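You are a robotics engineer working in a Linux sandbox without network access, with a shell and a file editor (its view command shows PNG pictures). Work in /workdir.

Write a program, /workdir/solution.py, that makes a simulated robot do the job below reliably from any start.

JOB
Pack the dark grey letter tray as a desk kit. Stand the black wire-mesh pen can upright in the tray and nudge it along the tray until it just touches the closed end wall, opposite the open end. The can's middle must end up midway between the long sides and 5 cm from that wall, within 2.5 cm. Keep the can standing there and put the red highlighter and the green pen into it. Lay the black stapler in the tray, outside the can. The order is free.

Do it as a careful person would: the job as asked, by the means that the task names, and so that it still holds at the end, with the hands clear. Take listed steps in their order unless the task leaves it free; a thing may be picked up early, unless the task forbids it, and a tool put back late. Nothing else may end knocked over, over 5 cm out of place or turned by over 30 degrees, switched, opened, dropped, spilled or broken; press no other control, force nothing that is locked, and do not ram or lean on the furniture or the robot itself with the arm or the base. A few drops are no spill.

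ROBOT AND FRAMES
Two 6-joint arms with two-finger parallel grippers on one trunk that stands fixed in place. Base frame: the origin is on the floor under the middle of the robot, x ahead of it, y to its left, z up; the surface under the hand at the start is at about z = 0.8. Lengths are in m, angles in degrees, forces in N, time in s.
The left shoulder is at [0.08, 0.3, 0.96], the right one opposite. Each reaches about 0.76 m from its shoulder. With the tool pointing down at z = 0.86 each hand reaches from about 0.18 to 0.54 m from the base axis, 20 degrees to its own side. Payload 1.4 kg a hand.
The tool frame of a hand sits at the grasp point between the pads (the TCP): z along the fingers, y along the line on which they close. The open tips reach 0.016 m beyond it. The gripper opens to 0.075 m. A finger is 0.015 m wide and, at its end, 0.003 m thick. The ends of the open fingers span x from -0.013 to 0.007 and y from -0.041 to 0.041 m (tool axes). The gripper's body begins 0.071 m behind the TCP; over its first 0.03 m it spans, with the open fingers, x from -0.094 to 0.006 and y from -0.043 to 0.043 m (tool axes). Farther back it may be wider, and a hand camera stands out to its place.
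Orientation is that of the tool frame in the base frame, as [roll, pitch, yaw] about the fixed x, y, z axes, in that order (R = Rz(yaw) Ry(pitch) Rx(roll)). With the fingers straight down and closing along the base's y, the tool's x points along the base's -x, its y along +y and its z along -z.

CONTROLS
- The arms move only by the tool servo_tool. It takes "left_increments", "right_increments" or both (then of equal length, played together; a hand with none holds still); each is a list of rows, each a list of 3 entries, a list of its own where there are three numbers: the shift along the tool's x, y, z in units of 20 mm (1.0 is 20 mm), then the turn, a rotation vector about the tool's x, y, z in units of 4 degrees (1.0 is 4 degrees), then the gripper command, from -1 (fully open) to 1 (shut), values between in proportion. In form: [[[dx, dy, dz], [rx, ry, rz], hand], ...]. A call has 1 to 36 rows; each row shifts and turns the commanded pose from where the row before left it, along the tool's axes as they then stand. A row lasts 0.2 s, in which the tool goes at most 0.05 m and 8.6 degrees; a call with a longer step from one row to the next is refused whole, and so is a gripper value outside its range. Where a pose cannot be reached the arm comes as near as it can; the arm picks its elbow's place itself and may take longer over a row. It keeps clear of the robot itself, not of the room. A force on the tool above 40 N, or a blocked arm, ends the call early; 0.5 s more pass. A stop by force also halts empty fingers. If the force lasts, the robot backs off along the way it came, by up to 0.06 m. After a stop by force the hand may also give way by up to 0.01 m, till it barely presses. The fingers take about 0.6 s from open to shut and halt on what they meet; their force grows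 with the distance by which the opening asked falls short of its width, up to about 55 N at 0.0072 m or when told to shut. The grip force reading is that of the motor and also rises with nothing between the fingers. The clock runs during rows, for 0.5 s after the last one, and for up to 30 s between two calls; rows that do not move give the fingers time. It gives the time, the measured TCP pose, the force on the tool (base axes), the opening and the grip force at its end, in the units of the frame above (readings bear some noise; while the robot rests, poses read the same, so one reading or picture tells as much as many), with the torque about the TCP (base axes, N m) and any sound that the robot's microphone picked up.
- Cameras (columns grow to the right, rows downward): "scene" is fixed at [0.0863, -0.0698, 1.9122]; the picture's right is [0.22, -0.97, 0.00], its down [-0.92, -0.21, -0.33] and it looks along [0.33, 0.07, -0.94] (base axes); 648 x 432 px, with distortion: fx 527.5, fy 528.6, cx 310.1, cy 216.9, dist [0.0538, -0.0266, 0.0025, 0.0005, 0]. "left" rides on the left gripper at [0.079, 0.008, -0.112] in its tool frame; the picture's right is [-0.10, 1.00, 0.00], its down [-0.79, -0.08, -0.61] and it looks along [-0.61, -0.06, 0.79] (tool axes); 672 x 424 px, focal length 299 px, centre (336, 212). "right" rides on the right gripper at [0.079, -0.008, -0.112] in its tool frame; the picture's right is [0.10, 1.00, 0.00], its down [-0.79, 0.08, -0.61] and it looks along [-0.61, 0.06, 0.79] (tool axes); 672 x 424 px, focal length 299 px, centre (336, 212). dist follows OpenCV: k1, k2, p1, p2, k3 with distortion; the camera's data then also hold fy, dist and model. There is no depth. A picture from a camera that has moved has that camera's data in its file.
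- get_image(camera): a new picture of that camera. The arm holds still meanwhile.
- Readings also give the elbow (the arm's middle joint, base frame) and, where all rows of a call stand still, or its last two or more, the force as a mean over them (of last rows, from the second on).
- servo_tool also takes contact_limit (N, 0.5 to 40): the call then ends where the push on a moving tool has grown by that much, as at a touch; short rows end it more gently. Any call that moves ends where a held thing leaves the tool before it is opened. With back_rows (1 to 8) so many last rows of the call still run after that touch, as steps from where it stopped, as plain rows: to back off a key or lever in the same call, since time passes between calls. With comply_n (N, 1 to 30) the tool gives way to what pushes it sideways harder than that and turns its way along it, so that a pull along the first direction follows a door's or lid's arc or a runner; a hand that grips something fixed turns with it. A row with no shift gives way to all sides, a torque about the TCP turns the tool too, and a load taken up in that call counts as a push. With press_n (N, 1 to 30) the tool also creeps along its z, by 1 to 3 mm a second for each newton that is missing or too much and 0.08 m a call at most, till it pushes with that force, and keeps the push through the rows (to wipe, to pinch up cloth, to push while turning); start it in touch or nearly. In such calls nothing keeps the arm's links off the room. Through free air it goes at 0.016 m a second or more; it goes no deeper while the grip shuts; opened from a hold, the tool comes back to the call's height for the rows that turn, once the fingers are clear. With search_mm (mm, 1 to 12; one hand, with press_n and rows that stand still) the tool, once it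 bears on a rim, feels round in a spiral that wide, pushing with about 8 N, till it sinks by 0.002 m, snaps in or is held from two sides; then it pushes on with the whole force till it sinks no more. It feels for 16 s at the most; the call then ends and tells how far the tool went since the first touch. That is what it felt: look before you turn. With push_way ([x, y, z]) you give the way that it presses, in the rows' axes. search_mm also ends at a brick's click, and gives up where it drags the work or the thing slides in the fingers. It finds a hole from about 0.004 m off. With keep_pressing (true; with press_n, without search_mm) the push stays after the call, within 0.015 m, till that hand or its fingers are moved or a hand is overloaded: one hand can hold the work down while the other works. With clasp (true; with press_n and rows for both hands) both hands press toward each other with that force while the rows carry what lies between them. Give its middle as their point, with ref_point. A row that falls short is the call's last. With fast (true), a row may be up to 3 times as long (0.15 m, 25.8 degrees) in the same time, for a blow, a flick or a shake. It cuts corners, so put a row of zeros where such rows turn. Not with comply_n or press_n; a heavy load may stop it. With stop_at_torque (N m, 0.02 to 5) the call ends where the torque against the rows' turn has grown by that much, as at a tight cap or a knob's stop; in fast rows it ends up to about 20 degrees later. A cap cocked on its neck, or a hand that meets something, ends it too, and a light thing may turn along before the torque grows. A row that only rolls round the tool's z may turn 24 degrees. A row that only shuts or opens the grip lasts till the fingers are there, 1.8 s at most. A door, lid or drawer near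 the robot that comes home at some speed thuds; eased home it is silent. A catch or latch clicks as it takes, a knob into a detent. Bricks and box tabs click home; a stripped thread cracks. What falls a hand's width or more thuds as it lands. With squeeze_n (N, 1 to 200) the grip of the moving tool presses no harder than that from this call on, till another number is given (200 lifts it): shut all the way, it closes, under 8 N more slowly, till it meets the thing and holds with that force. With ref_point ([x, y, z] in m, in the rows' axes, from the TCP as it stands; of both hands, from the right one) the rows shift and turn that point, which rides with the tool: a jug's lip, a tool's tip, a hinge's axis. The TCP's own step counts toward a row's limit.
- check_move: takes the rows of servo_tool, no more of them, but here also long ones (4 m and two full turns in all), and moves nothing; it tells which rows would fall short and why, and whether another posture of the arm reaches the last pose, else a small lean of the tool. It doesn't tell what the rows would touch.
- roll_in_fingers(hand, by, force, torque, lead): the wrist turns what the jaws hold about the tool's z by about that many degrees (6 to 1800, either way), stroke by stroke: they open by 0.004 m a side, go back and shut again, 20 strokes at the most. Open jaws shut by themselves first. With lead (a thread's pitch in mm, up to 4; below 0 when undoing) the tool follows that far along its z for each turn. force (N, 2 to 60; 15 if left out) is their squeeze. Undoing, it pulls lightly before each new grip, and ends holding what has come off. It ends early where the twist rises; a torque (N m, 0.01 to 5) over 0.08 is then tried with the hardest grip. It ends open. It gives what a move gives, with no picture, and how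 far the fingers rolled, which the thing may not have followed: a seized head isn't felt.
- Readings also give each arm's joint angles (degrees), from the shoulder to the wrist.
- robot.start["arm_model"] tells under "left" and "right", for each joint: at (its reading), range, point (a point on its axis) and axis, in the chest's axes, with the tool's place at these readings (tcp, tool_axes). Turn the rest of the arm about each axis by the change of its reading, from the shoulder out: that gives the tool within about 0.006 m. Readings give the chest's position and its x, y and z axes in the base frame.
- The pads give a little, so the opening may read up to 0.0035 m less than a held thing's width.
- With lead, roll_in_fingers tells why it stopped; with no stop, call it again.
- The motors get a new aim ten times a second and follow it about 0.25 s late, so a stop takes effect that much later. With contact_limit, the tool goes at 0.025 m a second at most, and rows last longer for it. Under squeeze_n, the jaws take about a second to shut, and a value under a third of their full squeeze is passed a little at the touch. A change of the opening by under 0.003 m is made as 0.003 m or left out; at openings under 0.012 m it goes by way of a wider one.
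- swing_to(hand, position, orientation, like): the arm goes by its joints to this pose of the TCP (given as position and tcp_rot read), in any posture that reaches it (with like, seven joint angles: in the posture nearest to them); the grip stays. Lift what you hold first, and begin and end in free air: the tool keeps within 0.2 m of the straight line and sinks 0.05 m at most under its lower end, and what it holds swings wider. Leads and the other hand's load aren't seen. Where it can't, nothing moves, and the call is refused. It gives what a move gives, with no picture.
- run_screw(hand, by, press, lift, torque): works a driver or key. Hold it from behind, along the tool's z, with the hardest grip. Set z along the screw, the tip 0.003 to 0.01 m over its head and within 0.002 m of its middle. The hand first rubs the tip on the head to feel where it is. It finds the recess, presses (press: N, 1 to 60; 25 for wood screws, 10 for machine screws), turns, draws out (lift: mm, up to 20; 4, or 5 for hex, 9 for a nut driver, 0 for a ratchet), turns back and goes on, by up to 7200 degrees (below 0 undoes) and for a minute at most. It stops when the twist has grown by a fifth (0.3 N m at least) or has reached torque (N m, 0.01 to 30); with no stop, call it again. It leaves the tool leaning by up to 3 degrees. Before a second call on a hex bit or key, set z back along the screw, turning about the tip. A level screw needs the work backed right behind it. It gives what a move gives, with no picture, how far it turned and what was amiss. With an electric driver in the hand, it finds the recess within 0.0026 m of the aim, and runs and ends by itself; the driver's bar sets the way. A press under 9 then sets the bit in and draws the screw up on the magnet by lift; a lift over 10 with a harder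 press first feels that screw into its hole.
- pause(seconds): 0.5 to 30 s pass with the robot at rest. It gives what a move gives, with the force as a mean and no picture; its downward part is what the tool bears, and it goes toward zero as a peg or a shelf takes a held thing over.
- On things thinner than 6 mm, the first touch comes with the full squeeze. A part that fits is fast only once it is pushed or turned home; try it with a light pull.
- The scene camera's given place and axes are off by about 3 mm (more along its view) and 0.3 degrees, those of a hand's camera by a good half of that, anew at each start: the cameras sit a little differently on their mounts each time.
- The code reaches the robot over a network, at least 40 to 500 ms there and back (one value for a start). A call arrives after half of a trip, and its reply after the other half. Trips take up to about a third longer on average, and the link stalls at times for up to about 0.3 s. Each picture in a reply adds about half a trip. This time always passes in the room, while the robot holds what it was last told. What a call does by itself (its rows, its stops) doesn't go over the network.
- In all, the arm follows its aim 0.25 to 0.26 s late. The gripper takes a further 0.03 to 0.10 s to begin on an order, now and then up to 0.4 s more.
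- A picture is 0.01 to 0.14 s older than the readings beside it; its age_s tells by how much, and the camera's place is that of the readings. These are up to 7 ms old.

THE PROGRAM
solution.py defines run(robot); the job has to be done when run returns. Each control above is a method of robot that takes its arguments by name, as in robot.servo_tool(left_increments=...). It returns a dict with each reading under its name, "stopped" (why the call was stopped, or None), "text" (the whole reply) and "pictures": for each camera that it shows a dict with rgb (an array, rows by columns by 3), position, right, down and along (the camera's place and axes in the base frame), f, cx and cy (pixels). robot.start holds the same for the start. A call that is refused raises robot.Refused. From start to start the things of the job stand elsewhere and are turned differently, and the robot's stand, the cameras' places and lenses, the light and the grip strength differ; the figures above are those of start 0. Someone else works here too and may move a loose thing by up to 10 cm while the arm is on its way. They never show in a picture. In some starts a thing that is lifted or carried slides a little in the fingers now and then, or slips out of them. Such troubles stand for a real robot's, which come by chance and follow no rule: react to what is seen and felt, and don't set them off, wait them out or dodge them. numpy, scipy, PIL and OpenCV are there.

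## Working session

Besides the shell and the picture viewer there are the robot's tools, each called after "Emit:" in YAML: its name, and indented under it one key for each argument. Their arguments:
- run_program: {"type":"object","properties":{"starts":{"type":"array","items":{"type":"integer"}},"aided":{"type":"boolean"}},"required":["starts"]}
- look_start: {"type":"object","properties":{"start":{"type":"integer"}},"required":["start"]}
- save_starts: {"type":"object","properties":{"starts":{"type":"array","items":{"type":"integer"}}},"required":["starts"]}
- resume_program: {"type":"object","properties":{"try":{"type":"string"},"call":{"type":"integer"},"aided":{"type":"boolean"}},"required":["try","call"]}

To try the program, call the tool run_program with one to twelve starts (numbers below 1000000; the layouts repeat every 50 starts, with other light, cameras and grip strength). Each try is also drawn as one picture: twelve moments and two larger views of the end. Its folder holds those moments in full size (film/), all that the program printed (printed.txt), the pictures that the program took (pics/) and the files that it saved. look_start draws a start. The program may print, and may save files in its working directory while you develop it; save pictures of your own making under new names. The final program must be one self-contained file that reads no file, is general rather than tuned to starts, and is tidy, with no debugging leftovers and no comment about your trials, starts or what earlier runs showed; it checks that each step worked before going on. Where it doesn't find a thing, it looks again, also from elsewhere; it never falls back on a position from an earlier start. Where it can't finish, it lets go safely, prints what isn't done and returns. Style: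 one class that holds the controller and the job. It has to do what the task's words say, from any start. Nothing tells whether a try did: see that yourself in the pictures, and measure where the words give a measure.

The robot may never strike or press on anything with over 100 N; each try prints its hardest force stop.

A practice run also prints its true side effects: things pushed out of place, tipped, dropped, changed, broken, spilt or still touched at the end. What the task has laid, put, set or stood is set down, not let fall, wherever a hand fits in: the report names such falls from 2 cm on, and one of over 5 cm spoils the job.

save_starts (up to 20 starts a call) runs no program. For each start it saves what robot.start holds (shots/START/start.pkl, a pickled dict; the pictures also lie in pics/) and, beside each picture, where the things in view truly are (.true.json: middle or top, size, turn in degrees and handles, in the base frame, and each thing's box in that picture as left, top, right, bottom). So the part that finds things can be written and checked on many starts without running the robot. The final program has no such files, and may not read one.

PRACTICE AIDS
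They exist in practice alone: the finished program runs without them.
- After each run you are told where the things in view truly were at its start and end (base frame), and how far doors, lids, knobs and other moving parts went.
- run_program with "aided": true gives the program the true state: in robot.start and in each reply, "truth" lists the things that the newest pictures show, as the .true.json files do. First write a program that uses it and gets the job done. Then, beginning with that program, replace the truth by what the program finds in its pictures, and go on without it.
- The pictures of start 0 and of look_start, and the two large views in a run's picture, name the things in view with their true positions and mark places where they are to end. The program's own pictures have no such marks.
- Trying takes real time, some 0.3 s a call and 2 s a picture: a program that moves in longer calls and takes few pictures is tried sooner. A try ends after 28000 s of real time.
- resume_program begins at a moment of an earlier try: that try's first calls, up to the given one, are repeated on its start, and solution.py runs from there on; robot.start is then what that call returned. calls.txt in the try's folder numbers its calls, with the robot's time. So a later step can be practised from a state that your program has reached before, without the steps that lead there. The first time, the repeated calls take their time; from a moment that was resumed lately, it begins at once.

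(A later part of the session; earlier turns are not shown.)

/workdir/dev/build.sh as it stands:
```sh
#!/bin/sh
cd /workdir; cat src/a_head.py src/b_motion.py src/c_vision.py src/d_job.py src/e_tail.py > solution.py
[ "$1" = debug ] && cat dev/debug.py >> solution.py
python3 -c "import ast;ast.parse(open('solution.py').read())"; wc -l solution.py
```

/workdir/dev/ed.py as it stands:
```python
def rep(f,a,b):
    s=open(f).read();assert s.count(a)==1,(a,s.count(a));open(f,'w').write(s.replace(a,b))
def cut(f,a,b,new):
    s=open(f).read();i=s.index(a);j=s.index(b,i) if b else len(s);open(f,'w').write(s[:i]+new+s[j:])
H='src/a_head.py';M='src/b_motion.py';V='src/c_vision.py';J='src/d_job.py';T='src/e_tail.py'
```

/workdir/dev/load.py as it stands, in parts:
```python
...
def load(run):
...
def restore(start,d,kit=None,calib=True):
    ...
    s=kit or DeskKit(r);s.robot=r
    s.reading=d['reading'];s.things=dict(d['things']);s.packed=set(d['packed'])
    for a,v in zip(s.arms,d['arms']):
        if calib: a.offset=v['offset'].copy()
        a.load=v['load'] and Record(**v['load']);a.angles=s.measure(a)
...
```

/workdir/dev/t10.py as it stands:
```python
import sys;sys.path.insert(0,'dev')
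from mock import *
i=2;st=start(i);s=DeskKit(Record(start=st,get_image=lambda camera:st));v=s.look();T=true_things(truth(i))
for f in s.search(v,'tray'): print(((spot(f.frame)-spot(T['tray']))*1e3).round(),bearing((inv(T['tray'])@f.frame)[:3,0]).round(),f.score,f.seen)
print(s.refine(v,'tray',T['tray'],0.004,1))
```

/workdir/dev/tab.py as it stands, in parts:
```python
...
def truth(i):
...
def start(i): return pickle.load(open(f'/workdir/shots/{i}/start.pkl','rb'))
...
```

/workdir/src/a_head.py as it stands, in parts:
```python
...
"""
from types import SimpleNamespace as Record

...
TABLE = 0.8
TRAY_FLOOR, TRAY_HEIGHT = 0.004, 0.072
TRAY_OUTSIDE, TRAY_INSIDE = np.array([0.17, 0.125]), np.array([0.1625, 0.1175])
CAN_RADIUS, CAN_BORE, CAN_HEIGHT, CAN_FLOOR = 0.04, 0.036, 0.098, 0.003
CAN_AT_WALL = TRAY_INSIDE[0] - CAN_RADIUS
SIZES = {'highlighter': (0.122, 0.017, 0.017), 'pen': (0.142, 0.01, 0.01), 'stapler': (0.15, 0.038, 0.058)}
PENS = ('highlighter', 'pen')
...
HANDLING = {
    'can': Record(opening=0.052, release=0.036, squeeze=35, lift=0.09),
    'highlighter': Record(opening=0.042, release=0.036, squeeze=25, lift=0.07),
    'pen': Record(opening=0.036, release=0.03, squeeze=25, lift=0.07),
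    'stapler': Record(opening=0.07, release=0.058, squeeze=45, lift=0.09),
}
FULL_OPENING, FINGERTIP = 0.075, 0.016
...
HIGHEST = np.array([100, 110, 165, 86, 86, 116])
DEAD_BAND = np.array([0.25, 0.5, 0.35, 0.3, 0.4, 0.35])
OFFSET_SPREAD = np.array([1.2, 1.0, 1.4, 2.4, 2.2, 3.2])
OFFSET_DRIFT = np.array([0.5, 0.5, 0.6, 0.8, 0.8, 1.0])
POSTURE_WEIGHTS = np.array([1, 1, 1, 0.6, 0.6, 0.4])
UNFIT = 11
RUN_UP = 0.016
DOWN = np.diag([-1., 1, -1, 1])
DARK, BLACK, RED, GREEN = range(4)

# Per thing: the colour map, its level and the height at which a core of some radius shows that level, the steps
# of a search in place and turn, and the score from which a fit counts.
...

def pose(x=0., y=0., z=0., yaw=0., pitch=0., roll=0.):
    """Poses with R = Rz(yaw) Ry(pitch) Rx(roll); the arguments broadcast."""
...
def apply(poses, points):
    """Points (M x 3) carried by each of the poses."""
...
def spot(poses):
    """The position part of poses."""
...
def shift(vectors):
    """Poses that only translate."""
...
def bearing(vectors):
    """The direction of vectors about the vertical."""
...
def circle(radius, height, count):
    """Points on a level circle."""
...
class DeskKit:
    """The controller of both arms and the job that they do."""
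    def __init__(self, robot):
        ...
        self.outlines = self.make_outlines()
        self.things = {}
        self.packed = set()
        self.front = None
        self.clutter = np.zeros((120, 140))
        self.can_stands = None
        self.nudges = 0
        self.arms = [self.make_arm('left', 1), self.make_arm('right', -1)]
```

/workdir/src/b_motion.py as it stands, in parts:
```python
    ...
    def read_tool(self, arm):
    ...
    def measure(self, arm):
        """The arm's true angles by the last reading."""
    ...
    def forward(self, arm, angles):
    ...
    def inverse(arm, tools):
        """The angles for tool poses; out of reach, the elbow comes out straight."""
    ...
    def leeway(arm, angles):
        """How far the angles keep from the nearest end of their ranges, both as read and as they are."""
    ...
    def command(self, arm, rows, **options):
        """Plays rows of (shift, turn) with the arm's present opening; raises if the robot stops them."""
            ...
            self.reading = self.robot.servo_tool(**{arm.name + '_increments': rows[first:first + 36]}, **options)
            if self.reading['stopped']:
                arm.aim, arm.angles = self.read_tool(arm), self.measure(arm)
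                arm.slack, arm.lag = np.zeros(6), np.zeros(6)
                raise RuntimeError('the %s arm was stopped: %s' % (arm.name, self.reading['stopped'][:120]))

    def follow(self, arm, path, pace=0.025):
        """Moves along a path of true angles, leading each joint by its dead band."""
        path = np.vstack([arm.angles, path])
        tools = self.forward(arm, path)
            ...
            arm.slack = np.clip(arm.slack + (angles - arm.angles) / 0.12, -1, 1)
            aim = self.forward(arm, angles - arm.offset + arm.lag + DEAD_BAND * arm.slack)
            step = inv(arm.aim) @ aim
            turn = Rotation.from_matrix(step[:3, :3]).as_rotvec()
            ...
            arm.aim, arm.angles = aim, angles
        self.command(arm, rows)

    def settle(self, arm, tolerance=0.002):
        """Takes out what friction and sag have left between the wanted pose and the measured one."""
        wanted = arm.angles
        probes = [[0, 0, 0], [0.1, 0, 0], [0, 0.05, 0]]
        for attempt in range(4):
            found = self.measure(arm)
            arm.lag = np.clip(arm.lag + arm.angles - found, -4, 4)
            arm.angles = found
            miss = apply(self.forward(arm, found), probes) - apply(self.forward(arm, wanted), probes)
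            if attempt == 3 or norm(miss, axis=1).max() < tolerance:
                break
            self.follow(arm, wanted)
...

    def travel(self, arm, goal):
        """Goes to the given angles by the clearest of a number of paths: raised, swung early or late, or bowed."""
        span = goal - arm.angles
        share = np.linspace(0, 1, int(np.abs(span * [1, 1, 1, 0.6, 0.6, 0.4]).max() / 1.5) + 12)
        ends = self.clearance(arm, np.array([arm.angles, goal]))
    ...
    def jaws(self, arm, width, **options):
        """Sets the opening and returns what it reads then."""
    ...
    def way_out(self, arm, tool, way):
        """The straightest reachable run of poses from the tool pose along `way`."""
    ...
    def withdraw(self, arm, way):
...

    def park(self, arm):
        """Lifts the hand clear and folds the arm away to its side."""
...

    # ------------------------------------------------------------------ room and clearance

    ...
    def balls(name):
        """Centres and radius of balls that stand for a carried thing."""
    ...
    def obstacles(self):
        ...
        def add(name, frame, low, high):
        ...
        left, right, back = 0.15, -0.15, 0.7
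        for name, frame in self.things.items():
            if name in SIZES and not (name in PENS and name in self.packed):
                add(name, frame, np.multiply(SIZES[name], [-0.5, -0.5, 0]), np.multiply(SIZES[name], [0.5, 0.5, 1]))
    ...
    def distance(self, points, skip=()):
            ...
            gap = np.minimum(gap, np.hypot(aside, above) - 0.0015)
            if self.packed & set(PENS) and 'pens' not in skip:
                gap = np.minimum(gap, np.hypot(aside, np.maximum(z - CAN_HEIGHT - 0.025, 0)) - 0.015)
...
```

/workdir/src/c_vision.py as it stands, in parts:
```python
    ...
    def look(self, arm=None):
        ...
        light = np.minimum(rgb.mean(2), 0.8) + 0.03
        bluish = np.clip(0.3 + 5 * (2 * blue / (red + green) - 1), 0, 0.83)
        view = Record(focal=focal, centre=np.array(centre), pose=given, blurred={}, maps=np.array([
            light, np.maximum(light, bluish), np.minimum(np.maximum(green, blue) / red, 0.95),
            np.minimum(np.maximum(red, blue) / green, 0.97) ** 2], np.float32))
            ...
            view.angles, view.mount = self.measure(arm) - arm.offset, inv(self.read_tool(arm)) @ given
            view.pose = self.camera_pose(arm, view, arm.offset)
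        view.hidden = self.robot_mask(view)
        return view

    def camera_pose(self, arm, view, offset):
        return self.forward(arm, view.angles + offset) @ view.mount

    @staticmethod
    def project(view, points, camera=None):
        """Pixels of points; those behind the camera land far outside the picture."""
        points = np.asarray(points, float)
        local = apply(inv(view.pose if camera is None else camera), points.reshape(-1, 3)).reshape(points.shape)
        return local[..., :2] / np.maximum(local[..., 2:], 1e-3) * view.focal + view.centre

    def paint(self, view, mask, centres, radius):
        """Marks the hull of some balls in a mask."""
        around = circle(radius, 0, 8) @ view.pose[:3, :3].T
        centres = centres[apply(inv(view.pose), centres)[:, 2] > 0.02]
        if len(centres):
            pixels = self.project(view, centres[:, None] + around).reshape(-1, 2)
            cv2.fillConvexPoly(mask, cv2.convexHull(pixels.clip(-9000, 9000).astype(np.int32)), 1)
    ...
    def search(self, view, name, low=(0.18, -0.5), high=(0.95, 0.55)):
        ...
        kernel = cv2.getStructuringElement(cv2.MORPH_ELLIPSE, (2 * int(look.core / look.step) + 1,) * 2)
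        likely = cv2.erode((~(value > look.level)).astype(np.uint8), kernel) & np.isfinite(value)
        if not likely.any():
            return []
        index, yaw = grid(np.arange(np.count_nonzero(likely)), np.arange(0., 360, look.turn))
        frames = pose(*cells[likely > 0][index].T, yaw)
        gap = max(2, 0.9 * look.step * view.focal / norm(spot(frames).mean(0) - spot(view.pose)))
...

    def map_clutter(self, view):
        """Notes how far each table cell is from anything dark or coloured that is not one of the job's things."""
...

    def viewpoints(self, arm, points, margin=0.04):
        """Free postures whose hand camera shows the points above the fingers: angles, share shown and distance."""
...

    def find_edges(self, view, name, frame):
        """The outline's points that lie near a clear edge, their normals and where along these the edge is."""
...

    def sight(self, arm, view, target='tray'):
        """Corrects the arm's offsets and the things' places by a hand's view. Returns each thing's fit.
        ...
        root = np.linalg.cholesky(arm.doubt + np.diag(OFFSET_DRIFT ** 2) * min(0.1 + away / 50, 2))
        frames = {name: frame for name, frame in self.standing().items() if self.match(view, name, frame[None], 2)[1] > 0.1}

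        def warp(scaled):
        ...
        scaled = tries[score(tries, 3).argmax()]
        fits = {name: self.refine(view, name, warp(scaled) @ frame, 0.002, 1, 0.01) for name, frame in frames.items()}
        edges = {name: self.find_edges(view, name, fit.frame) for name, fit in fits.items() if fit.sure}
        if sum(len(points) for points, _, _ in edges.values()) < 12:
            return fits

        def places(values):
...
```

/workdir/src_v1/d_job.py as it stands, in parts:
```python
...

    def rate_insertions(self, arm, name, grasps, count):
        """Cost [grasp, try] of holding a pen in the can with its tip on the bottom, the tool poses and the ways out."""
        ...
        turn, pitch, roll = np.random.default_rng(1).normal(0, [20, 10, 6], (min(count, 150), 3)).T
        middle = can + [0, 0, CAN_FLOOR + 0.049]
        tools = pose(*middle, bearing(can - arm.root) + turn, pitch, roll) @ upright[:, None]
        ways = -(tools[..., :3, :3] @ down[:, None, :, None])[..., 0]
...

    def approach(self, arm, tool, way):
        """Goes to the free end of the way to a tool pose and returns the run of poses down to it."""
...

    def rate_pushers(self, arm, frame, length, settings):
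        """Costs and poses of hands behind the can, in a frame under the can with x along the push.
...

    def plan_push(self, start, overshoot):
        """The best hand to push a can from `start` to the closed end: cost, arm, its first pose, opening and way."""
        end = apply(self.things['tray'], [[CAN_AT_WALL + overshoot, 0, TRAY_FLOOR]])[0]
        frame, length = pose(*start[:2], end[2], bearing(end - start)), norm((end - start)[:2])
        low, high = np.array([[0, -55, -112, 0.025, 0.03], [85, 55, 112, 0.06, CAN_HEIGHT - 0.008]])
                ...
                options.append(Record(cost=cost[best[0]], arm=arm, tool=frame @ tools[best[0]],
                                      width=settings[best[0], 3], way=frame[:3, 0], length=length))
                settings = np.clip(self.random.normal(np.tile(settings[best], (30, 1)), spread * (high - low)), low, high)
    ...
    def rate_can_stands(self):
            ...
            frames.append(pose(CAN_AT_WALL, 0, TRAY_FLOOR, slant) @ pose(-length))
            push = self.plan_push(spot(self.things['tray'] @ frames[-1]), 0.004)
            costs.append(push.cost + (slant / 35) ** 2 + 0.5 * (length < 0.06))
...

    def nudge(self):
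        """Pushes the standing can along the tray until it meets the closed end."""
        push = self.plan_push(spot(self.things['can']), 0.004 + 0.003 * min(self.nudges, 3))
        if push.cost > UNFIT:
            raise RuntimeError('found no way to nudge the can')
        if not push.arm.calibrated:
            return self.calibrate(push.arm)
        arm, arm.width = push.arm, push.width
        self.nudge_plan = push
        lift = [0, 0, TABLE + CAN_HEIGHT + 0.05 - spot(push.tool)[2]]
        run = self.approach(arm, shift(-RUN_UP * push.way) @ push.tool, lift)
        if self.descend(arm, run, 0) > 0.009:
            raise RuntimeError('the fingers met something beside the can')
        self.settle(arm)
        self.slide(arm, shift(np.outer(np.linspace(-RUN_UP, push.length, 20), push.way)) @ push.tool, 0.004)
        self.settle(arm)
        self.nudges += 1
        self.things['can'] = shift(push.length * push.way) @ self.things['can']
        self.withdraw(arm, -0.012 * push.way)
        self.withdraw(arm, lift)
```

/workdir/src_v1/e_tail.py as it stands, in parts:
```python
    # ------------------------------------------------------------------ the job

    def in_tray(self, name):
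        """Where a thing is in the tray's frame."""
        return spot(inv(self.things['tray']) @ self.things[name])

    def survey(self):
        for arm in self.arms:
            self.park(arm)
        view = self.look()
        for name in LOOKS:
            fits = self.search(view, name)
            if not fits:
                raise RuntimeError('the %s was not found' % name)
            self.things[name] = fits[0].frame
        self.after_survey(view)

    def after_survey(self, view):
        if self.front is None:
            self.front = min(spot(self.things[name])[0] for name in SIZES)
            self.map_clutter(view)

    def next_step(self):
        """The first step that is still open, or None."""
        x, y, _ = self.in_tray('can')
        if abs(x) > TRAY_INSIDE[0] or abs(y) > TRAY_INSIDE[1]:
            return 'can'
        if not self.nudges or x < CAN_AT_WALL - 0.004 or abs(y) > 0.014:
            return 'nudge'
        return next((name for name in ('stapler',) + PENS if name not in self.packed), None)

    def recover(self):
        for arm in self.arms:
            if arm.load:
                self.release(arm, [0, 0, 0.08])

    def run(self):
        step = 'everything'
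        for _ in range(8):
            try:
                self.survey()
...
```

```bash
cd /workdir && cat > dev/p1.py <<'E'
import sys;sys.path.insert(0,'dev')
from ed import *
# ---- head
rep(H,"DEAD_BAND = np.array([0.25, 0.5, 0.35, 0.3, 0.4, 0.35])\n","")
rep(H,"RUN_UP = 0.016\n","RUN_UP, OVERSHOOT = 0.016, 0.005\n")
rep(H,"from types import SimpleNamespace as Record","from collections import Counter\nfrom types import SimpleNamespace as Record")
cut(H,"# Per thing: the colour map","def pose(",'''# Per thing: the colour map, its level and the height at which a core of some radius is filled with that level, the
# steps of a search in place and turn, and the scores from which a fit counts where it was expected and elsewhere.
LOOKS = {
    'tray': Record(colour=DARK, level=0.55, height=0.03, core=0.11, fill=0.3, step=0.014, turn=6, sure=0.3, found=0.35),
    'can': Record(colour=BLACK, level=0.6, height=0.004, core=0.016, fill=0.9, step=0.004, turn=360, sure=0.22, found=0.3),
    'stapler': Record(colour=BLACK, level=0.6, height=0.03, core=0.008, fill=0.9, step=0.007, turn=8, sure=0.35, found=0.5),
    'highlighter': Record(colour=RED, level=0.65, height=0.008, core=0, fill=0.9, step=0.004, turn=8, sure=0.35, found=0.45),
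    'pen': Record(colour=GREEN, level=0.7, height=0.005, core=0, fill=0.9, step=0.004, turn=6, sure=0.3, found=0.45),
}


''')
cut(H,"        self.things = {}","        self.arms = [",'''        self.things = {}
        self.scores = {}
        self.done = set()
        self.front = None
        self.clutter = np.ones((120, 140))
        self.can_stands = None
''')
# ---- motion
rep(M,'''            if self.reading['stopped']:
                arm.aim, arm.angles = self.read_tool(arm), self.measure(arm)
                arm.slack, arm.lag = np.zeros(6), np.zeros(6)
                raise RuntimeError('the %s arm was stopped: %s' % (arm.name, self.reading['stopped'][:120]))
''','''            stop = self.reading['stopped']
            if stop:
                arm.aim, arm.angles = self.read_tool(arm), self.measure(arm)
                arm.slack, arm.lag = np.zeros(6), np.zeros(6)
                if arm.load and 'left the tool' in stop:
                    self.unload(arm)
                raise RuntimeError('the %s arm was stopped: %s' % (arm.name, stop[:120]))
''')
rep(M,'''    def follow(self, arm, path, pace=0.025):
        """Moves along a path of true angles, leading each joint by its dead band."""
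''','''    def follow(self, arm, path, pace, touching=False):
        """Moves along a path of true angles, leading each joint by its dead band and by how it lagged last time."""
''')
rep(M,'''            aim = self.forward(arm, angles - arm.offset + arm.lag + DEAD_BAND * arm.slack)
''','''            arm.lag = arm.lag * np.exp(-norm((angles - arm.angles) * POSTURE_WEIGHTS) / 120)
            dead_band = np.array([0.2, np.interp(angles[1], [-20, 60], [0.35, 0.95]), 0.45, 0.4, 0.2, 0.15])
            aim = self.forward(arm, angles - arm.offset + arm.lag + dead_band * arm.slack)
''')
cut(M,"        self.command(arm, rows)\n\n    def settle","    def travel(",'''        self.command(arm, rows)
        if not touching:
            found = self.measure(arm)
            arm.lag, arm.angles = np.clip(arm.lag + arm.angles - found, -4, 4), found

    def slide(self, arm, tools, pace=0.012, touching=False):
        """Moves through tool poses that lie close together, fading out how far the hand is off the first."""
        path = self.inverse(arm, tools)
        if self.leeway(arm, path).min() < -4:
            raise RuntimeError('the %s arm does not reach far enough' % arm.name)
        self.follow(arm, path + np.outer(np.linspace(1, 0, len(path)), arm.angles - path[0]), pace, touching)

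''')
rep(M,"np.abs(span * [1, 1, 1, 0.6, 0.6, 0.4])","np.abs(span * POSTURE_WEIGHTS)")
cut(M,"    def park(","    # ------------------------------------------------------------------ room",'''    def rise(self, arm):
        """Lifts the fingers and their load above the things on the table."""
        tool = self.forward(arm, arm.angles)
        lowest = spot(tool)[2] - FINGERTIP
        if arm.load:
            lowest = min(lowest, apply(tool @ inv(arm.load.grasp), self.balls(arm.load.name)[0])[:, 2].min())
        if lowest < TABLE + 0.115:
            self.withdraw(arm, [0, 0, TABLE + 0.14 - lowest])

    def park(self, arm):
        """Folds the arm away to its side."""
        if np.abs(arm.angles - arm.rest).max() > 10:
            self.rise(arm)
            self.travel(arm, arm.rest)

''')
rep(M,"if name in SIZES and not (name in PENS and name in self.packed):","if name in SIZES and not (name in PENS and name in self.done):")
rep(M,"if self.packed & set(PENS) and","if self.done & set(PENS) and")
# ---- vision
rep(V,'''        bluish = np.clip(0.3 + 5 * (2 * blue / (red + green) - 1), 0, 0.83)
''','''        bluish = np.clip((cv2.GaussianBlur(2 * blue / (red + green), (0, 0), 0.8) - 1.025) / 0.07, 0, 1)
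''')
rep(V,"light, np.maximum(light, bluish), np","light, light + (0.83 - light) * bluish, np")
rep(V,'''        likely = cv2.erode((~(value > look.level)).astype(np.uint8), kernel) & np.isfinite(value)
''','''        likely = cv2.filter2D((value < look.level).astype(np.float32), -1, kernel / kernel.sum()) > look.fill
''')
rep(V,"cells[likely > 0]","cells[likely]")
cut(V,"    def viewpoints(","    def find_edges(",'''    def viewpoint(self, arm, points, near=None):
        """A free posture, close to `near`, from which the hand camera has a good view of the points."""
        view, middle = self.look(arm), np.mean(points, 0)
        if near is None:
            near = np.array([bearing(middle - arm.root), 15, 85, 45, 0, 0])
        spread = np.outer(self.random.choice([0.25, 0.5, 1, 2], 8000), [8, 14, 18, 22, 14, 20])
        angles = np.vstack([near, self.random.normal(near, spread)])
        tools = self.forward(arm, angles)
        local = apply(inv(tools @ view.mount), points)
        view.hidden = cv2.dilate(np.pad(view.hidden[1:-1, 1:-1], 1, constant_values=1), np.ones((31, 31)))
        pixels = local[..., :2] / np.maximum(local[..., 2:], 1e-3) * view.focal + view.centre
        shown = np.isfinite(self.sample(view, pixels, DARK)).mean(1)
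        line = spot(tools @ view.mount) - middle
        distance = norm(line, axis=1)
        cost = norm((angles - near) * POSTURE_WEIGHTS, axis=1) / 40 - 4 * shown + distance / 0.3 - line[:, 2] / distance
        high = spot(tools)[:, 2] > min(spot(tools[0])[2] - 0.001, TABLE + 0.14)
        good = np.flatnonzero(high & (self.leeway(arm, angles) > 2) & (shown > 0.1))
        good = good[np.argsort(cost[good])[:1000]]
        gap = self.clearance(arm, angles[good])
        if not np.any(gap > 0.02):
            raise RuntimeError('the %s hand has no place to look from' % arm.name)
        return angles[good[np.argmin(cost[good] + 40 * np.maximum(0.04 - gap, 0) + 100 * (gap <= 0.02))]]

    def show(self, arm, name, near=None):
        """Shows a thing to the hand camera and sights it. Returns the view."""
        points = self.outlines[name].points[::4, 1]
        self.travel(arm, self.viewpoint(arm, apply(self.things[name], points), near))
        return self.sight(arm, name)

''')
cut(V,"    def sight(","        frames = {name: frame for",'''    def sight(self, arm, target):
        """Corrects the arm's offsets and the things' places by a hand's view. Returns the view with each thing's fit.

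        The offsets drift with the posture, so the doubt about them grows on the way from one sighting to the next.
        """
        view = self.look(arm)
        away = 0 if arm.sighted is None else norm((view.angles - arm.sighted) * POSTURE_WEIGHTS)
        root = np.linalg.cholesky(arm.doubt + np.diag(OFFSET_DRIFT ** 2) * min(0.1 + away / 50, 2))
''')
rep(V,'''        fits = {name: self.refine(view, name, warp(scaled) @ frame, 0.002, 1, 0.01) for name, frame in frames.items()}
        edges = {name: self.find_edges(view, name, fit.frame) for name, fit in fits.items() if fit.sure}
        if sum(len(points) for points, _, _ in edges.values()) < 12:
            return fits
''','''        view.fits = {name: self.refine(view, name, warp(scaled) @ frame, 0.002, 1, 0.01) for name, frame in frames.items()}
        edges = {name: self.find_edges(view, name, fit.frame) for name, fit in view.fits.items() if fit.sure}
        if sum(len(points) for points, _, _ in edges.values()) < 12:
            return view
''')
rep(V,'''        view.pose = self.camera_pose(arm, view, arm.offset)
        return fits
''','''        view.pose = self.camera_pose(arm, view, arm.offset)
        return view

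    def sight_load(self, arm):
        """Measures how the load sits in the fingers, and returns how far its farthest part has slid."""
        load, arm.load = arm.load, None
        view = self.look(arm)
        arm.load = load
        tool = self.forward(arm, self.measure(arm))
        spread = np.array([0.004, 0.001, 0.004, 2, 7, 4 if load.name == 'can' else 1.5])

        def score(changes, gap):
            frames = tool @ pose(*changes.T) @ inv(load.grasp)
            return self.match(view, load.name, frames, gap)[0] - 0.004 * ((changes / spread) ** 2).sum(1)

        tries = np.array([self.climb(score, spread, gaps, 200) for gaps in ((30, 14, 7, 4), (14, 8, 5, 4))])
        grasp = load.grasp @ inv(pose(*tries[score(tries, 4).argmax()]))
        (fit,), (seen,) = self.match(view, load.name, (tool @ inv(grasp))[None], 4)
        return Record(grasp=grasp, score=(fit - 0.2 * (1 - seen)) / max(seen, 0.01), seen=seen)
''')
rep(V,'''        for name, frame in self.things.items():
            corners''','''        for name, frame in self.things.items():
            corners''')
rep(V,'''    def map_clutter(''','''    def find_in_can(self, view, name):
        """The best fit of a pen that stands in the can; its score is the share of its coloured part that shows."""
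        length, width, _ = SIZES[name]
        radius = (CAN_BORE - width / 2) * self.random.uniform(0, 1, (2, 4000)) ** 0.3
        turn = self.random.uniform(0, 2 * np.pi, (2, 4000))
        foot, rim = np.stack([radius * np.cos(turn), radius * np.sin(turn), 0 * turn + [[CAN_FLOOR], [CAN_HEIGHT]]], -1)
        axis = (rim - foot) / norm(rim - foot, axis=1, keepdims=True)
        along = axis * self.random.choice([-1, 1], (4000, 1))
        frames = (self.things['can'] @ shift(foot + length / 2 * axis)
                  @ pose(yaw=bearing(along), pitch=-np.degrees(np.arcsin(along[:, 2]))) @ pose(z=-width / 2))
        points = np.linspace([-0.055, 0, width / 2], [0.055 if name == 'highlighter' else 0.02, 0, width / 2], 20)
        value = self.sample(view, self.project(view, apply(frames, points)), LOOKS[name].colour)
        score = np.clip(np.nan_to_num(LOOKS[name].level + 0.15 - value) / 0.25, 0, 1).mean(1)
        return Record(frame=frames[score.argmax()], score=score.max())

    def locate(self, view, name):
        """Looks for a thing in a view, the nearer to where it was the better. Returns its score, 0 if it isn't found."""
        known, look = self.things.get(name), LOOKS[name]
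        middle, reach = (np.array([0.48, 0, TABLE]), 0.35) if known is None else (spot(known), 0.12)
        options = []
        for fit in self.search(view, name):
            worth = min(fit.score, fit.fit + 0.15) - 1.5 * max(norm((spot(fit.frame) - middle)[:2]) - reach, 0)
            turned = name == 'tray' and known is not None and fit.frame[:3, 0] @ known[:3, 0] < 0.5
            if worth > look.found and not turned:
                options.append((worth, fit))
        if name in self.standing():
            fit = self.refine(view, name, known, 0.006, 3)
            if fit.sure and fit.seen > 0.3:
                options.append((min(fit.score, fit.fit + 0.15) + 0.05, fit))
        if name in PENS and 'can' in self.things and not options:
            fit = self.find_in_can(view, name)
            if fit.score > 0.3:
                self.things[name] = fit.frame
                return fit.score
        if not options:
            return 0
        _, fit = max(options, key=lambda option: option[0])
        self.things[name] = fit.frame
        if name != 'tray':
            height = TABLE + TRAY_FLOOR * self.in_tray(name)
            self.things[name] = self.refine(view, name, pose(z=height - spot(fit.frame)[2]) @ fit.frame, 0.002, 1).frame
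        return fit.score

    def map_clutter(''')
# ---- job
rep(J,'''        middle = can + [0, 0, CAN_FLOOR + 0.049]
''','''        middle = can + self.free_side(arm) + [0, 0, CAN_FLOOR + 0.049]
''')
rep(J,'''    def rate_insertions(''','''    def free_side(self, arm):
        """Where in the can a pen goes: away from the other pen or, if it is the first, away from the hand."""
        can, sides = spot(self.things['can']), circle(0.011, 0, 24)
        taken = [apply(self.things[name], self.balls(name)[0]) for name in PENS if name in self.done] or [arm.root[None]]
        return sides[norm((can + sides[:, None] - taken[0])[..., :2], axis=-1).min(1).argmax()]

    def rate_insertions(''')
cut(J,"    def approach(","    def rate_pushers(",'''    def confirm(self, arm, view, name):
        """Raises if a hand's view shows that a thing is not where it is believed to be."""
        fit = view.fits.get(name)
        if fit and fit.seen > 0.25 and not fit.sure:
            arm.doubt = arm.doubt + np.diag(OFFSET_SPREAD ** 2) / 4
            raise RuntimeError('the %s hand does not see the %s where it was' % (arm.name, name))

    def approach(self, arm, name, tool, way):
        """Goes to the free end of the way to a tool pose at a thing, making sure that nothing has been moved.

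        Returns a function that gives the run of poses down to the thing, wherever that is then believed to be.
        """
        tie = inv(self.things[name]) @ tool

        def run():
            return self.way_out(arm, self.things[name] @ tie, way)[::-1]

        self.confirm(arm, self.show(arm, name, self.inverse(arm, run()[0])), name)
        self.travel(arm, self.inverse(arm, run()[0]))
        view = self.look()
        for other, frame in self.standing().items():
            fit = self.refine(view, other, frame, 0.004, 2)
            if self.scores.get(other) and fit.seen > 0.6 and fit.score < 0.5 * self.scores[other]:
                raise RuntimeError('the %s is no longer where it was' % other)
        return run

    def descend(self, arm, name, run, press):
        """Follows a run down, sighting the thing on the way, to `press` beyond its end. Returns how far it ends above."""
        self.slide(arm, run()[:7])
        self.confirm(arm, self.sight(arm, name), name)
        poses = run()
        self.slide(arm, poses[6:11], 0.008)
        self.slide(arm, poses[10:14], 0.008)
        self.slide(arm, pose(z=[0, -press / 2, -press]) @ poses[13:], 0.006, press > 0)
        return spot(self.forward(arm, self.measure(arm)))[2] - spot(poses[-1])[2]

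    def pick(self, name, plan):
        """Takes a thing and lifts it."""
        arm, handling = plan.arm, HANDLING[name]
        cost, tools = self.rate_stands(arm, name, self.things[name][None], plan.grasps, handling.opening, False)
        best = np.argmin(cost[:, 0] + plan.further)
        self.jaws(arm, handling.opening)
        run = self.approach(arm, name, tools[best, 0], [0, 0, handling.lift])
        if self.descend(arm, name, run, 0.006 if name in PENS else 0) > 0.014:
            raise RuntimeError('the fingers met something on the way to the ' + name)
        opening = self.jaws(arm, 0, squeeze_n=handling.squeeze)
        low, high = (-1, 0.02) if name == 'can' else (SIZES[name][1] - 0.007, SIZES[name][1] + 0.007)
        if not low < opening < high:
            self.jaws(arm, handling.opening)
            raise RuntimeError('the fingers missed the ' + name)
        arm.load = Record(name=name, grasp=plan.grasps[best], origin=self.things[name])
        self.withdraw(arm, [0, 0, handling.lift])
        self.sight_load(arm)

    def unload(self, arm):
        """Notes that the load has left the fingers where it is now."""
        frame = self.forward(arm, self.measure(arm)) @ inv(arm.load.grasp)
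        middle = apply(frame, self.balls(arm.load.name)[0]).mean(0)
        self.things[arm.load.name] = pose(*middle[:2], TABLE, bearing(frame[:3, 0]))
        arm.load = None

    def put(self, arm, stand):
        """Sets the load down at its goal, or on the given stand."""
        name, grasp = arm.load.name, arm.load.grasp[None]
        if stand is None:
            cost, tools, ways = self.rate_goals(arm, name, grasp, 1500)
        else:
            cost, tools = self.rate_stands(arm, name, stand[None], grasp, HANDLING[name].release, True)
            ways = np.array([[[0, 0, HANDLING[name].lift]]])
        if cost.min(initial=np.inf) > UNFIT:
            raise RuntimeError('found no way to set the %s down' % name)
        tool, way = tools[0, cost.argmin()], ways[0, cost.argmin()]
        inserting = stand is None and name in PENS
        anchor = 'can' if inserting else 'tray'
        run = self.approach(arm, anchor, tool, way)
        self.sight_load(arm)
        self.descend(arm, anchor, run, 0.002 if inserting else 0.006)
        self.release(arm, way)

    def release(self, arm, way):
        name = arm.load.name
        self.unload(arm)
        self.jaws(arm, HANDLING[name].release)
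        self.withdraw(arm, way)

    def move(self, name):
        """Carries a thing to its goal, or to a place from where that can be done."""
        plan = self.plan(name)
        self.pick(name, plan)
        self.put(plan.arm, plan.stand)
        if plan.stand is None:
            self.done.add(name)

''')
rep(J,"self.plan_push(spot(self.things['tray'] @ frames[-1]), 0.004)","self.plan_push(spot(self.things['tray'] @ frames[-1]))")
rep(J,"def plan_push(self, start, overshoot):","def plan_push(self, start):")
rep(J,"        end = apply(self.things['tray'], [[CAN_AT_WALL + overshoot, 0, TRAY_FLOOR]])[0]\n","        end = self.push_end()\n")
rep(J,'''    def plan_push(''','''    def push_end(self):
        return spot(self.things['tray'] @ pose(CAN_AT_WALL + OVERSHOOT, 0, TRAY_FLOOR))

    def plan_push(''')
rep(J,"width=settings[best[0], 3], way=frame[:3, 0], length=length))","width=settings[best[0], 3], way=frame[:3, 0]))")
cut(J,"    def nudge(","",'''    def nudge(self):
        """Pushes the standing can along the tray until it meets the closed end."""
        push = self.plan_push(spot(self.things['can']))
        if push.cost > UNFIT:
            self.done.discard('can')
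            raise RuntimeError('found no way to nudge the can from where it stands')
        arm, lift = push.arm, [0, 0, TABLE + CAN_HEIGHT + 0.06 - spot(push.tool)[2]]
        self.jaws(arm, push.width)
        run = self.approach(arm, 'can', shift(-RUN_UP * push.way) @ push.tool, lift)
        if self.descend(arm, 'can', run, 0) > 0.014:
            raise RuntimeError('the fingers met something beside the can')
        self.confirm(arm, self.sight(arm, 'can'), 'can')
        way = (self.push_end() - spot(self.things['can'])) * [1, 1, 0]
        poses = shift(np.linspace(0, way + RUN_UP * push.way, 16)) @ run()[-1]
        self.slide(arm, poses[:4], 0.005)
        self.slide(arm, poses[3:12], 0.005)
        self.slide(arm, poses[11:], 0.003, True)
        self.things['can'] = shift(way - OVERSHOOT * push.way) @ self.things['can']
        self.withdraw(arm, -0.012 * push.way)
        self.withdraw(arm, lift)
        self.done.add('nudge')
''')
open(T,'w').write('''
    # ------------------------------------------------------------------ the job

    def place(self, name):
        """Where a thing is in the tray's frame."""
        return spot(inv(self.things['tray']) @ self.things[name])

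    def in_tray(self, name):
        return 'tray' in self.things and name in self.things and (np.abs(self.place(name)[:2]) < TRAY_INSIDE).all()

    def nearest_arm(self, point):
        return min(self.arms, key=lambda arm: norm(point - arm.root))

    def scout(self, name):
        """Looks for a thing with the hand cameras: where it was, then all over the table."""
        places = [spot(self.things[name])] if name in self.things else []
        for place in places + [np.array([x, y, TABLE]) for y in (0.18, -0.18) for x in (0.4, 0.62)]:
            arm = self.nearest_arm(place)
            self.travel(arm, self.viewpoint(arm, place + circle(0.1, 0.02, 12)))
            found = self.locate(self.sight(arm, 'tray'), name)
            self.park(arm)
            if not found:
                self.things.pop(name, None)
            if found or self.locate(self.look(), name):
                return

    def calibrate(self):
        """Shows the tray to both hands, to learn where they truly are and which of its ends is closed."""
        views = [self.look()]
        for arm in self.arms:
            toward = bearing(spot(self.things['tray']) - arm.root)
            for side in (-1, 1):
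                near = np.array([toward + 12 * side, 20 + 10 * side, 85, 40 - 15 * side, -15 * side, 25 * side])
                views.append(self.show(arm, 'tray', near))
            self.park(arm)
        frames = [fit.frame for view in views for fit in self.search(view, 'tray')[:2]]
        best = max(frames, key=lambda frame: sum(self.refine(view, 'tray', frame, 0.008, 2).fit for view in views))
        if norm(apply(best, [[0.1, 0, 0]]) - apply(self.things['tray'], [[0.1, 0, 0]])) > 0.02:
            self.things['tray'] = self.refine(views[0], 'tray', best, 0.008, 2).frame
            for arm in self.arms:
                arm.doubt = arm.doubt + np.diag(OFFSET_SPREAD ** 2) / 2

    def survey(self):
        """Finds all things anew, with the arms out of the way, and strikes out the steps that no longer hold."""
        for arm in self.arms:
            self.park(arm)
        view = self.look()
        self.scores = {name: self.locate(view, name) for name in LOOKS}
        for name in LOOKS:
            if not self.scores[name]:
                self.scout(name)
        if 'tray' not in self.things:
            raise RuntimeError('the tray was not found')
        self.front = self.front or min(spot(frame)[0] for frame in self.things.values())
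        self.map_clutter(view)
        self.done -= {name for name in ('can', 'stapler') if not self.in_tray(name)} | set(PENS)
        self.done |= {name for name in PENS if name in self.things and name not in self.standing()}
        if 'can' not in self.done or self.place('can')[0] < CAN_AT_WALL - 0.008 or abs(self.place('can')[1]) > 0.018:
            self.done.discard('nudge')

    def inspect(self):
        """Looks from close by whether the can touches the closed end."""
        arm = self.nearest_arm(spot(self.things['can']))
        self.confirm(arm, self.show(arm, 'can'), 'can')
        if self.place('can')[0] < CAN_AT_WALL - 0.003:
            self.done.discard('nudge')
        else:
            self.done.add('inspection')

    def recover(self):
        """Frees the hands after a trouble; a load goes back to where it was taken."""
        for arm in self.arms:
            if arm.load:
                self.rise(arm)
                self.put(arm, arm.load.origin)
            elif arm.width < 0.01:
                self.jaws(arm, 0.04)

    def run(self):
        steps, tries = ('can', 'nudge', 'stapler', 'highlighter', 'pen', 'inspection'), Counter()
        for _ in range(16):
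            try:
                self.recover()
                self.survey()
                if self.arms[1].sighted is None:
                    self.calibrate()
                    continue
                step = next((step for step in steps if step not in self.done and tries[step] < 4), None)
                if step is None:
                    break
                tries[step] += 1
                self.done.discard('inspection')
                if step == 'nudge':
                    self.nudge()
                elif step == 'inspection':
                    self.inspect()
                else:
                    self.move(step)
            except (RuntimeError, self.robot.Refused) as trouble:
                print('Trouble:', trouble)
        left = [step for step in steps if step not in self.done]
        print('Not done: ' + ', '.join(left) if left else 'The desk kit is packed.')


def run(robot):
    DeskKit(robot).run()
''')
E
cp -r src src_mid && python3 dev/p1.py && dev/build.sh
```

```text
1163 solution.py
```

```bash
cd /workdir && cat > dev/debug.py <<'E'


import pickle, traceback, time as _time
NAMES = {'can': 'pen pot', 'highlighter': 'highlighter', 'pen': 'pen', 'stapler': 'stapler'}
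np.set_printoptions(suppress=True, linewidth=200, precision=3)
LOG = open('log.txt', 'w')


def say(*a):
    print(*a, file=LOG, flush=True)


def mm(v):
    return '[%s]' % ' '.join('%.0f' % x for x in np.asarray(v) * 1e3)


class Tap:
    def __init__(s, robot):
        s.r, s.start, s.truth, s.calls, s.last, s.time = robot, robot.start, {}, 0, None, 0
        s.held, s.Refused = None, robot.Refused
        s.note(robot.start)

    def note(s, reply):
        s.last = reply
        s.time = reply.get('time', s.time)
        for t in reply.get('truth', []):
            old = s.truth.get(t['name'])
            s.truth[t['name']] = t
            if old and t['name'] != s.held and t['name'] not in ('stapler arm', 'top letter tray'):
                a, b = [np.array(v.get('centre', v.get('top'))) for v in (old, t)]
                if norm(a - b) > 0.0018:
                    say('  MOVED #%d' % s.calls, t['name'], mm(a), 'by', mm(b - a), 'yaw', old.get('yaw'), t.get('yaw'), 'tilt', t.get('tilt'))
        return reply

    def __getattr__(s, name):
        def call(**k):
            s.calls += 1
            return s.note(getattr(s.r, name)(**k))
        return call


class Debug(DeskKit):
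    def __init__(s, robot):
        s.data, s.moves = [], []
        DeskKit.__init__(s, Tap(robot))

    def true(s):
        T, out = s.robot.truth, {}
        t = T.get('letter tray') or T.get('top letter tray')
        if t:
            c = t.get('centre', t.get('top'))
            out['tray'] = pose(c[0], c[1], 0.8, t['yaw'] + 90)
        for n, k in NAMES.items():
            if k in T:
                out[n] = pose(*T[k]['centre'][:2], T[k]['foot_top_z'][0], T[k]['yaw'])
        return out

    def tell(s, name):
        t = s.robot.truth.get(NAMES.get(name, 'letter tray'))
        return t and '%s yaw %s tilt %s foot %s' % (mm(t.get('centre', t.get('top'))), t.get('yaw'), t.get('tilt'), t.get('foot_top_z', [0])[0])

    def err(s, name, frame):
        T = s.true()
        if name not in T:
            return ''
        return mm((spot(frame) - spot(T[name]))[:2]) + ('' if name == 'can' else '%+.0f' % bearing((inv(T[name]) @ frame)[:3, 0]))

    def where(s):
        return '<'.join(f.name for f in traceback.extract_stack()[-3:-9:-1] if f.name not in ('follow', 'slide', 'run', '<module>', 'command', 'sight', 'look', 'move'))[:32]

    def look(s, arm=None):
        view = DeskKit.look(s, arm)
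        cam = arm.name if arm else 'scene'
        tag = traceback.extract_stack()[-2].name
        if tag != 'viewpoint':
            s.data.append(dict(cam=cam, call=s.robot.calls, pic=s.robot.last['pictures'][cam], truth=dict(s.robot.truth), reading={k: v for k, v in s.reading.items() if k not in ('pictures', 'truth', 'text')},
                               things=dict(s.things), done=set(s.done), tag=tag, where=s.where(), scores=dict(s.scores), held=s.held() if tag == 'sight_load' else None,
                               arms=[dict(offset=a.offset.copy(), doubt=a.doubt.copy(), sighted=a.sighted, load=a.load and dict(vars(a.load))) for a in s.arms]))
        return view

    def held(s):
        return getattr(s, 'last_load', None)

    def held_err(s, arm, grasp):
        n = arm.load.name
        if NAMES[n] not in s.robot.truth:
            return ''
        t, f = s.robot.truth[NAMES[n]], s.forward(arm, s.measure(arm)) @ inv(grasp)
        c = apply(f, [[0, 0, {'can': 0.049, 'stapler': 0.016, 'pen': 0.005, 'highlighter': 0.0085}[n]]])[0]
        return 'held-err %s tilt %.0f/%s' % (mm(c - t['centre']), np.degrees(np.arccos(f[2, 2].clip(-1, 1))), t.get('tilt'))

    def command(s, arm, rows, **k):
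        s.robot.held = arm.load and NAMES[arm.load.name]
        try:
            DeskKit.command(s, arm, rows, **k)
        except RuntimeError:
            say('  STOP #%d' % s.robot.calls, s.where(), s.reading['text'][:300].replace('\n', ' | '))
            raise
        m, w = s.forward(arm, s.measure(arm)), s.forward(arm, arm.angles)
        s.moves.append(dict(arm=arm.name, call=s.robot.calls, aim=s.inverse(arm, arm.aim), got=s.inverse(arm, s.read_tool(arm)), slack=arm.slack.copy(), lag=arm.lag.copy(), want=arm.angles - arm.offset, rows=len(rows),
                            tag=s.where(), load=arm.load and dict(vars(arm.load)), truth=dict(s.robot.truth), joints=s.reading[arm.name + '_joint angles'], force=s.reading[arm.name + '_contact_force']))
        o = '    #%d t%.0f %s %s n%d at %s e%s a%.1f F%s w%.4f' % (s.robot.calls, s.robot.time, arm.name[0], s.where(), len(rows), mm(spot(m)), mm(spot(m) - spot(w)),
                                                  np.degrees(Rotation.from_matrix((inv(w) @ m)[:3, :3]).magnitude()), mm(np.array(s.reading[arm.name + '_contact_force']) / 1e3), s.reading[arm.name + '_opening'])
        extra = s.reading['text'].split('time:')[0].strip()
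        say(o, s.held_err(arm, arm.load.grasp) if arm.load else '', extra[:200] if extra not in ('', 'done') else '')

    def sight(s, arm, target):
        before = s.forward(arm, s.measure(arm))
        view = DeskKit.sight(s, arm, target)
        say('  sight #%d' % s.robot.calls, arm.name[0], s.where(), view.angles.round().astype(int), 'off', arm.offset.round(1), 'jump', mm(spot(s.forward(arm, s.measure(arm))) - spot(before)),
            ' '.join('%s%s %.2f/%.1f%s' % ('*' * (n == target), n[:3], f.score, f.seen, s.err(n, s.things[n])) for n, f in view.fits.items()))
        return view

    def sight_load(s, arm):
        s.last_load = dict(vars(arm.load))
        r = DeskKit.sight_load(s, arm)
        d = inv(r.grasp) @ s.last_load['grasp']
        say('  load #%d' % s.robot.calls, arm.load.name, '%.2f/%.1f' % (r.score, r.seen), 'change', mm(spot(d)), Rotation.from_matrix(d[:3, :3]).as_euler('xyz', degrees=True).round(), 'before', s.held_err(arm, s.last_load['grasp']), 'after', s.held_err(arm, r.grasp))
        return r

    def locate(s, view, name):
        score = DeskKit.locate(s, view, name)
        s.located.append('%s %.2f%s%s' % (name[:3], score, s.err(name, s.things[name]) if score else '', '(in can)' if score and name not in s.standing() else ''))
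        return score

    def scout(s, name):
        say('SCOUT', name)
        DeskKit.scout(s, name)

    def plan(s, name):
        p = DeskKit.plan(s, name)
        say('PLAN', name, p.arm.name, round(p.cost, 1), 'stand', None if p.stand is None else mm(spot(p.stand)))
        return p

    def plan_push(s, start):
        s.push = DeskKit.plan_push(s, start)
        return s.push

    def nudge(s):
        say('NUDGE from', mm(s.place('can')))
        DeskKit.nudge(s)
        p = s.push
        say('  push', p.arm.name, round(p.cost, 1), 'w %.3f' % p.width, s.inverse(p.arm, p.tool).round(), mm(spot(p.tool)))

    def inspect(s):
        DeskKit.inspect(s)
        say('INSPECT', mm(s.place('can')))

    def release(s, arm, way):
        n = arm.load.name
        say('  release', n, s.tell(n))
        DeskKit.release(s, arm, way)
        say('  released', n, s.tell(n))

    def recover(s):
        DeskKit.recover(s)

    def survey(s):
        s.located = []
        try:
            DeskKit.survey(s)
        finally:
            T = s.true()
            say('SURVEY #%d' % s.robot.calls, ' | '.join(s.located), sorted(s.done), 'can in tray', mm(s.place('can')) if 'can' in s.things and 'tray' in s.things else '', 'true', mm(spot(inv(T['tray']) @ T['can'])) if 'can' in T and 'tray' in T else '')


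_print = print


def print(*a, **k):
    _print(*a, **k)
    if not k:
        say('PRINT', *a)


def run(robot):
    job = Debug(robot)
    try:
        job.run()
    except Exception:
        say(traceback.format_exc())
        print(traceback.format_exc()[-600:])
    finally:
        pickle.dump((job.data, {k: v for k, v in robot.start.items()}, job.moves), open('data.pkl', 'wb'))
E
python3 - <<'E'
import sys;sys.path.insert(0,'dev')
from ed import *
rep('dev/load.py',"s.packed=set(d['packed'])","s.done=set(d.get('done',d.get('packed')));s.scores=d.get('scores',{})")
rep('dev/load.py',"if calib: a.offset=v['offset'].copy()","if calib: a.offset=v['offset'].copy();a.doubt=v.get('doubt',a.doubt);a.sighted=v.get('sighted')")
E
export OMP_NUM_THREADS=1 OPENBLAS_NUM_THREADS=1; (python3 dev/t9.py 0 1 2 3 20 24 25 > v/m1.txt &  python3 dev/t9.py 33 35 37 39 10 8 > v/m2.txt; wait); cat v/m1.txt v/m2.txt; python3 dev/t10.py; dev/build.sh debug
```

```text
 0 tra   -3,  -4,  +0 0.69 /0.47|can   -2,  -0,  +0 0.51 /0.20|sta   +0,  -2,  -1 0.88 /0.00|hig   -2,  -0,  -1 0.68 /0.38|pen   +1,  -0,  +0 0.74 /0.52| 1.3
 1 tra   -3,  -0,  -1 0.80 /0.65|can   -2,  -0,  -0 0.53 /0.24|sta   -5,  +3,  +0 0.85*/0.39|hig  -14,  -1,+179 0.59 /0.35|pen   -3,  +4,  +0 0.74 /0.53| 1.1
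 2 tra   +2,  -2,  +0 0.52 /0.45|can   +1,  -3,  -0 0.51 /0.25|sta  +44,+202,+140 0.65 /0.64|hig   -3,  +4,-180 0.59 /0.00|pen   -7,  +5,+179 0.45*/0.31| 1.5
 3 tra   -4,  -6,  -1 0.70 /0.50|can   -3,  -4,  +0 0.49 /0.24|sta   +1,  -1,-176 0.98*/0.41|hig   +3,  +4,+180 0.65 /0.00|pen   -3,  -2,  +0 0.74 /0.51| 1.4
20 tra   -6,  +3,+180 0.73 /0.55|can   -3,  +1,  -0 0.45 /0.21|sta   -4,  -0,  -0 0.90 /0.60|hig   -4,  +1,  -0 0.63 /0.00|pen   -3,  +2,  -0 0.66 /0.43| 1.2
24 tra   +2,  +5,  -0 0.88 /0.69|can   +3,  +3,  -0 0.51 /0.18|sta   +1,  +7,  -0 0.82 /0.00|hig   -0,  +5,  +1 0.65 /0.00|pen   +3,  +5,  -0 0.73 /0.53| 0.9
25 tra   +4,  +5,  -1 0.62 /0.50|can   +2,  +7,  -0 0.41 /0.25|sta  +25,  +4,  +4 0.47 /0.45|hig   +4,  +0,+180 0.58 /0.34|pen   +5,  +8,  +1 0.80*/0.28| 1.3
33 tra   -3,  -4,  -0 0.78 /0.52|can   -1,  -6,  -0 0.48 /0.20|sta   -3,  -4,  +1 0.74 /0.33|hig   -2, -10,  -1 0.55 /0.31|pen   -8, -45,-179 0.31*/0.26| 1.4
35 tra   +6,  -6,  +0 0.57 /0.48|can   +5,  -4,  -0 0.41 /0.20|sta   +6,  -3,-179 0.71 /0.00|hig  +12,  +1,-180 0.60 /0.34|pen   +6,  -5,  +0 0.64 /0.44| 1.1
37 tra   -0,  -0,  -3 0.44 /0.27|can   -4,  +5,  +0 0.52 /0.18|sta +189, +46, +95 0.43*/0.33|hig   -4,  +3,  -0 0.64 /0.37|pen   -2,  +7,  -0 0.72 /0.51| 0.9
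39 tra   -1,  -2,  -0 0.61 /0.55|can   -0,  +0,  +0 0.46 /0.24|sta   +1,  -0,  -1 0.74 /0.42|hig   +0,  +2,  -0 0.62 /0.36|pen   +2,  -3,  -0 0.60*/0.31| 1.3
10 tra   +5,  -3,  +0 0.74 /0.63|can   +4,  -2,  +0 0.51 /0.18|sta   +5,  -2,  +0 0.82 /0.00|hig   +4,  -1,  -1 0.59 /0.00|pen   +7,  -0,  -0 0.66 /0.44| 1.0
 8 tra   +2,  -5,  -0 0.57 /0.51|can   +0,  -1,  -0 0.43 /0.28|sta   -0,  -4,  -1 0.82 /0.46|hig   -2,  +7,-178 0.59 /0.34|pen   +1,  +0,  +1 0.64 /0.42| 1.3
[ 2. -2.  0.] 0.0 0.524254322052002 1.0
[ 2. -2.  0.] 1.0 0.524128794670105 1.0
[ 6. -3. -0.] -179.0 0.4526187479496002 1.0
[ -53. -125.   -0.] 5.0 0.2472207397222519 1.0
[ -53. -127.   -0.] 5.0 0.24675661325454712 1.0
namespace(frame=array([[-0.893, -0.45 ,  0.   ,  0.746],
       [ 0.45 , -0.893,  0.   ,  0.195],
       [ 0.   ,  0.   ,  1.   ,  0.8  ],
       [ 0.   ,  0.   ,  0.   ,  1.   ]]), score=np.float64(0.5242660641670227), fit=np.float32(0.52426606), seen=np.float64(1.0), sure=np.True_)
1347 solution.py
```

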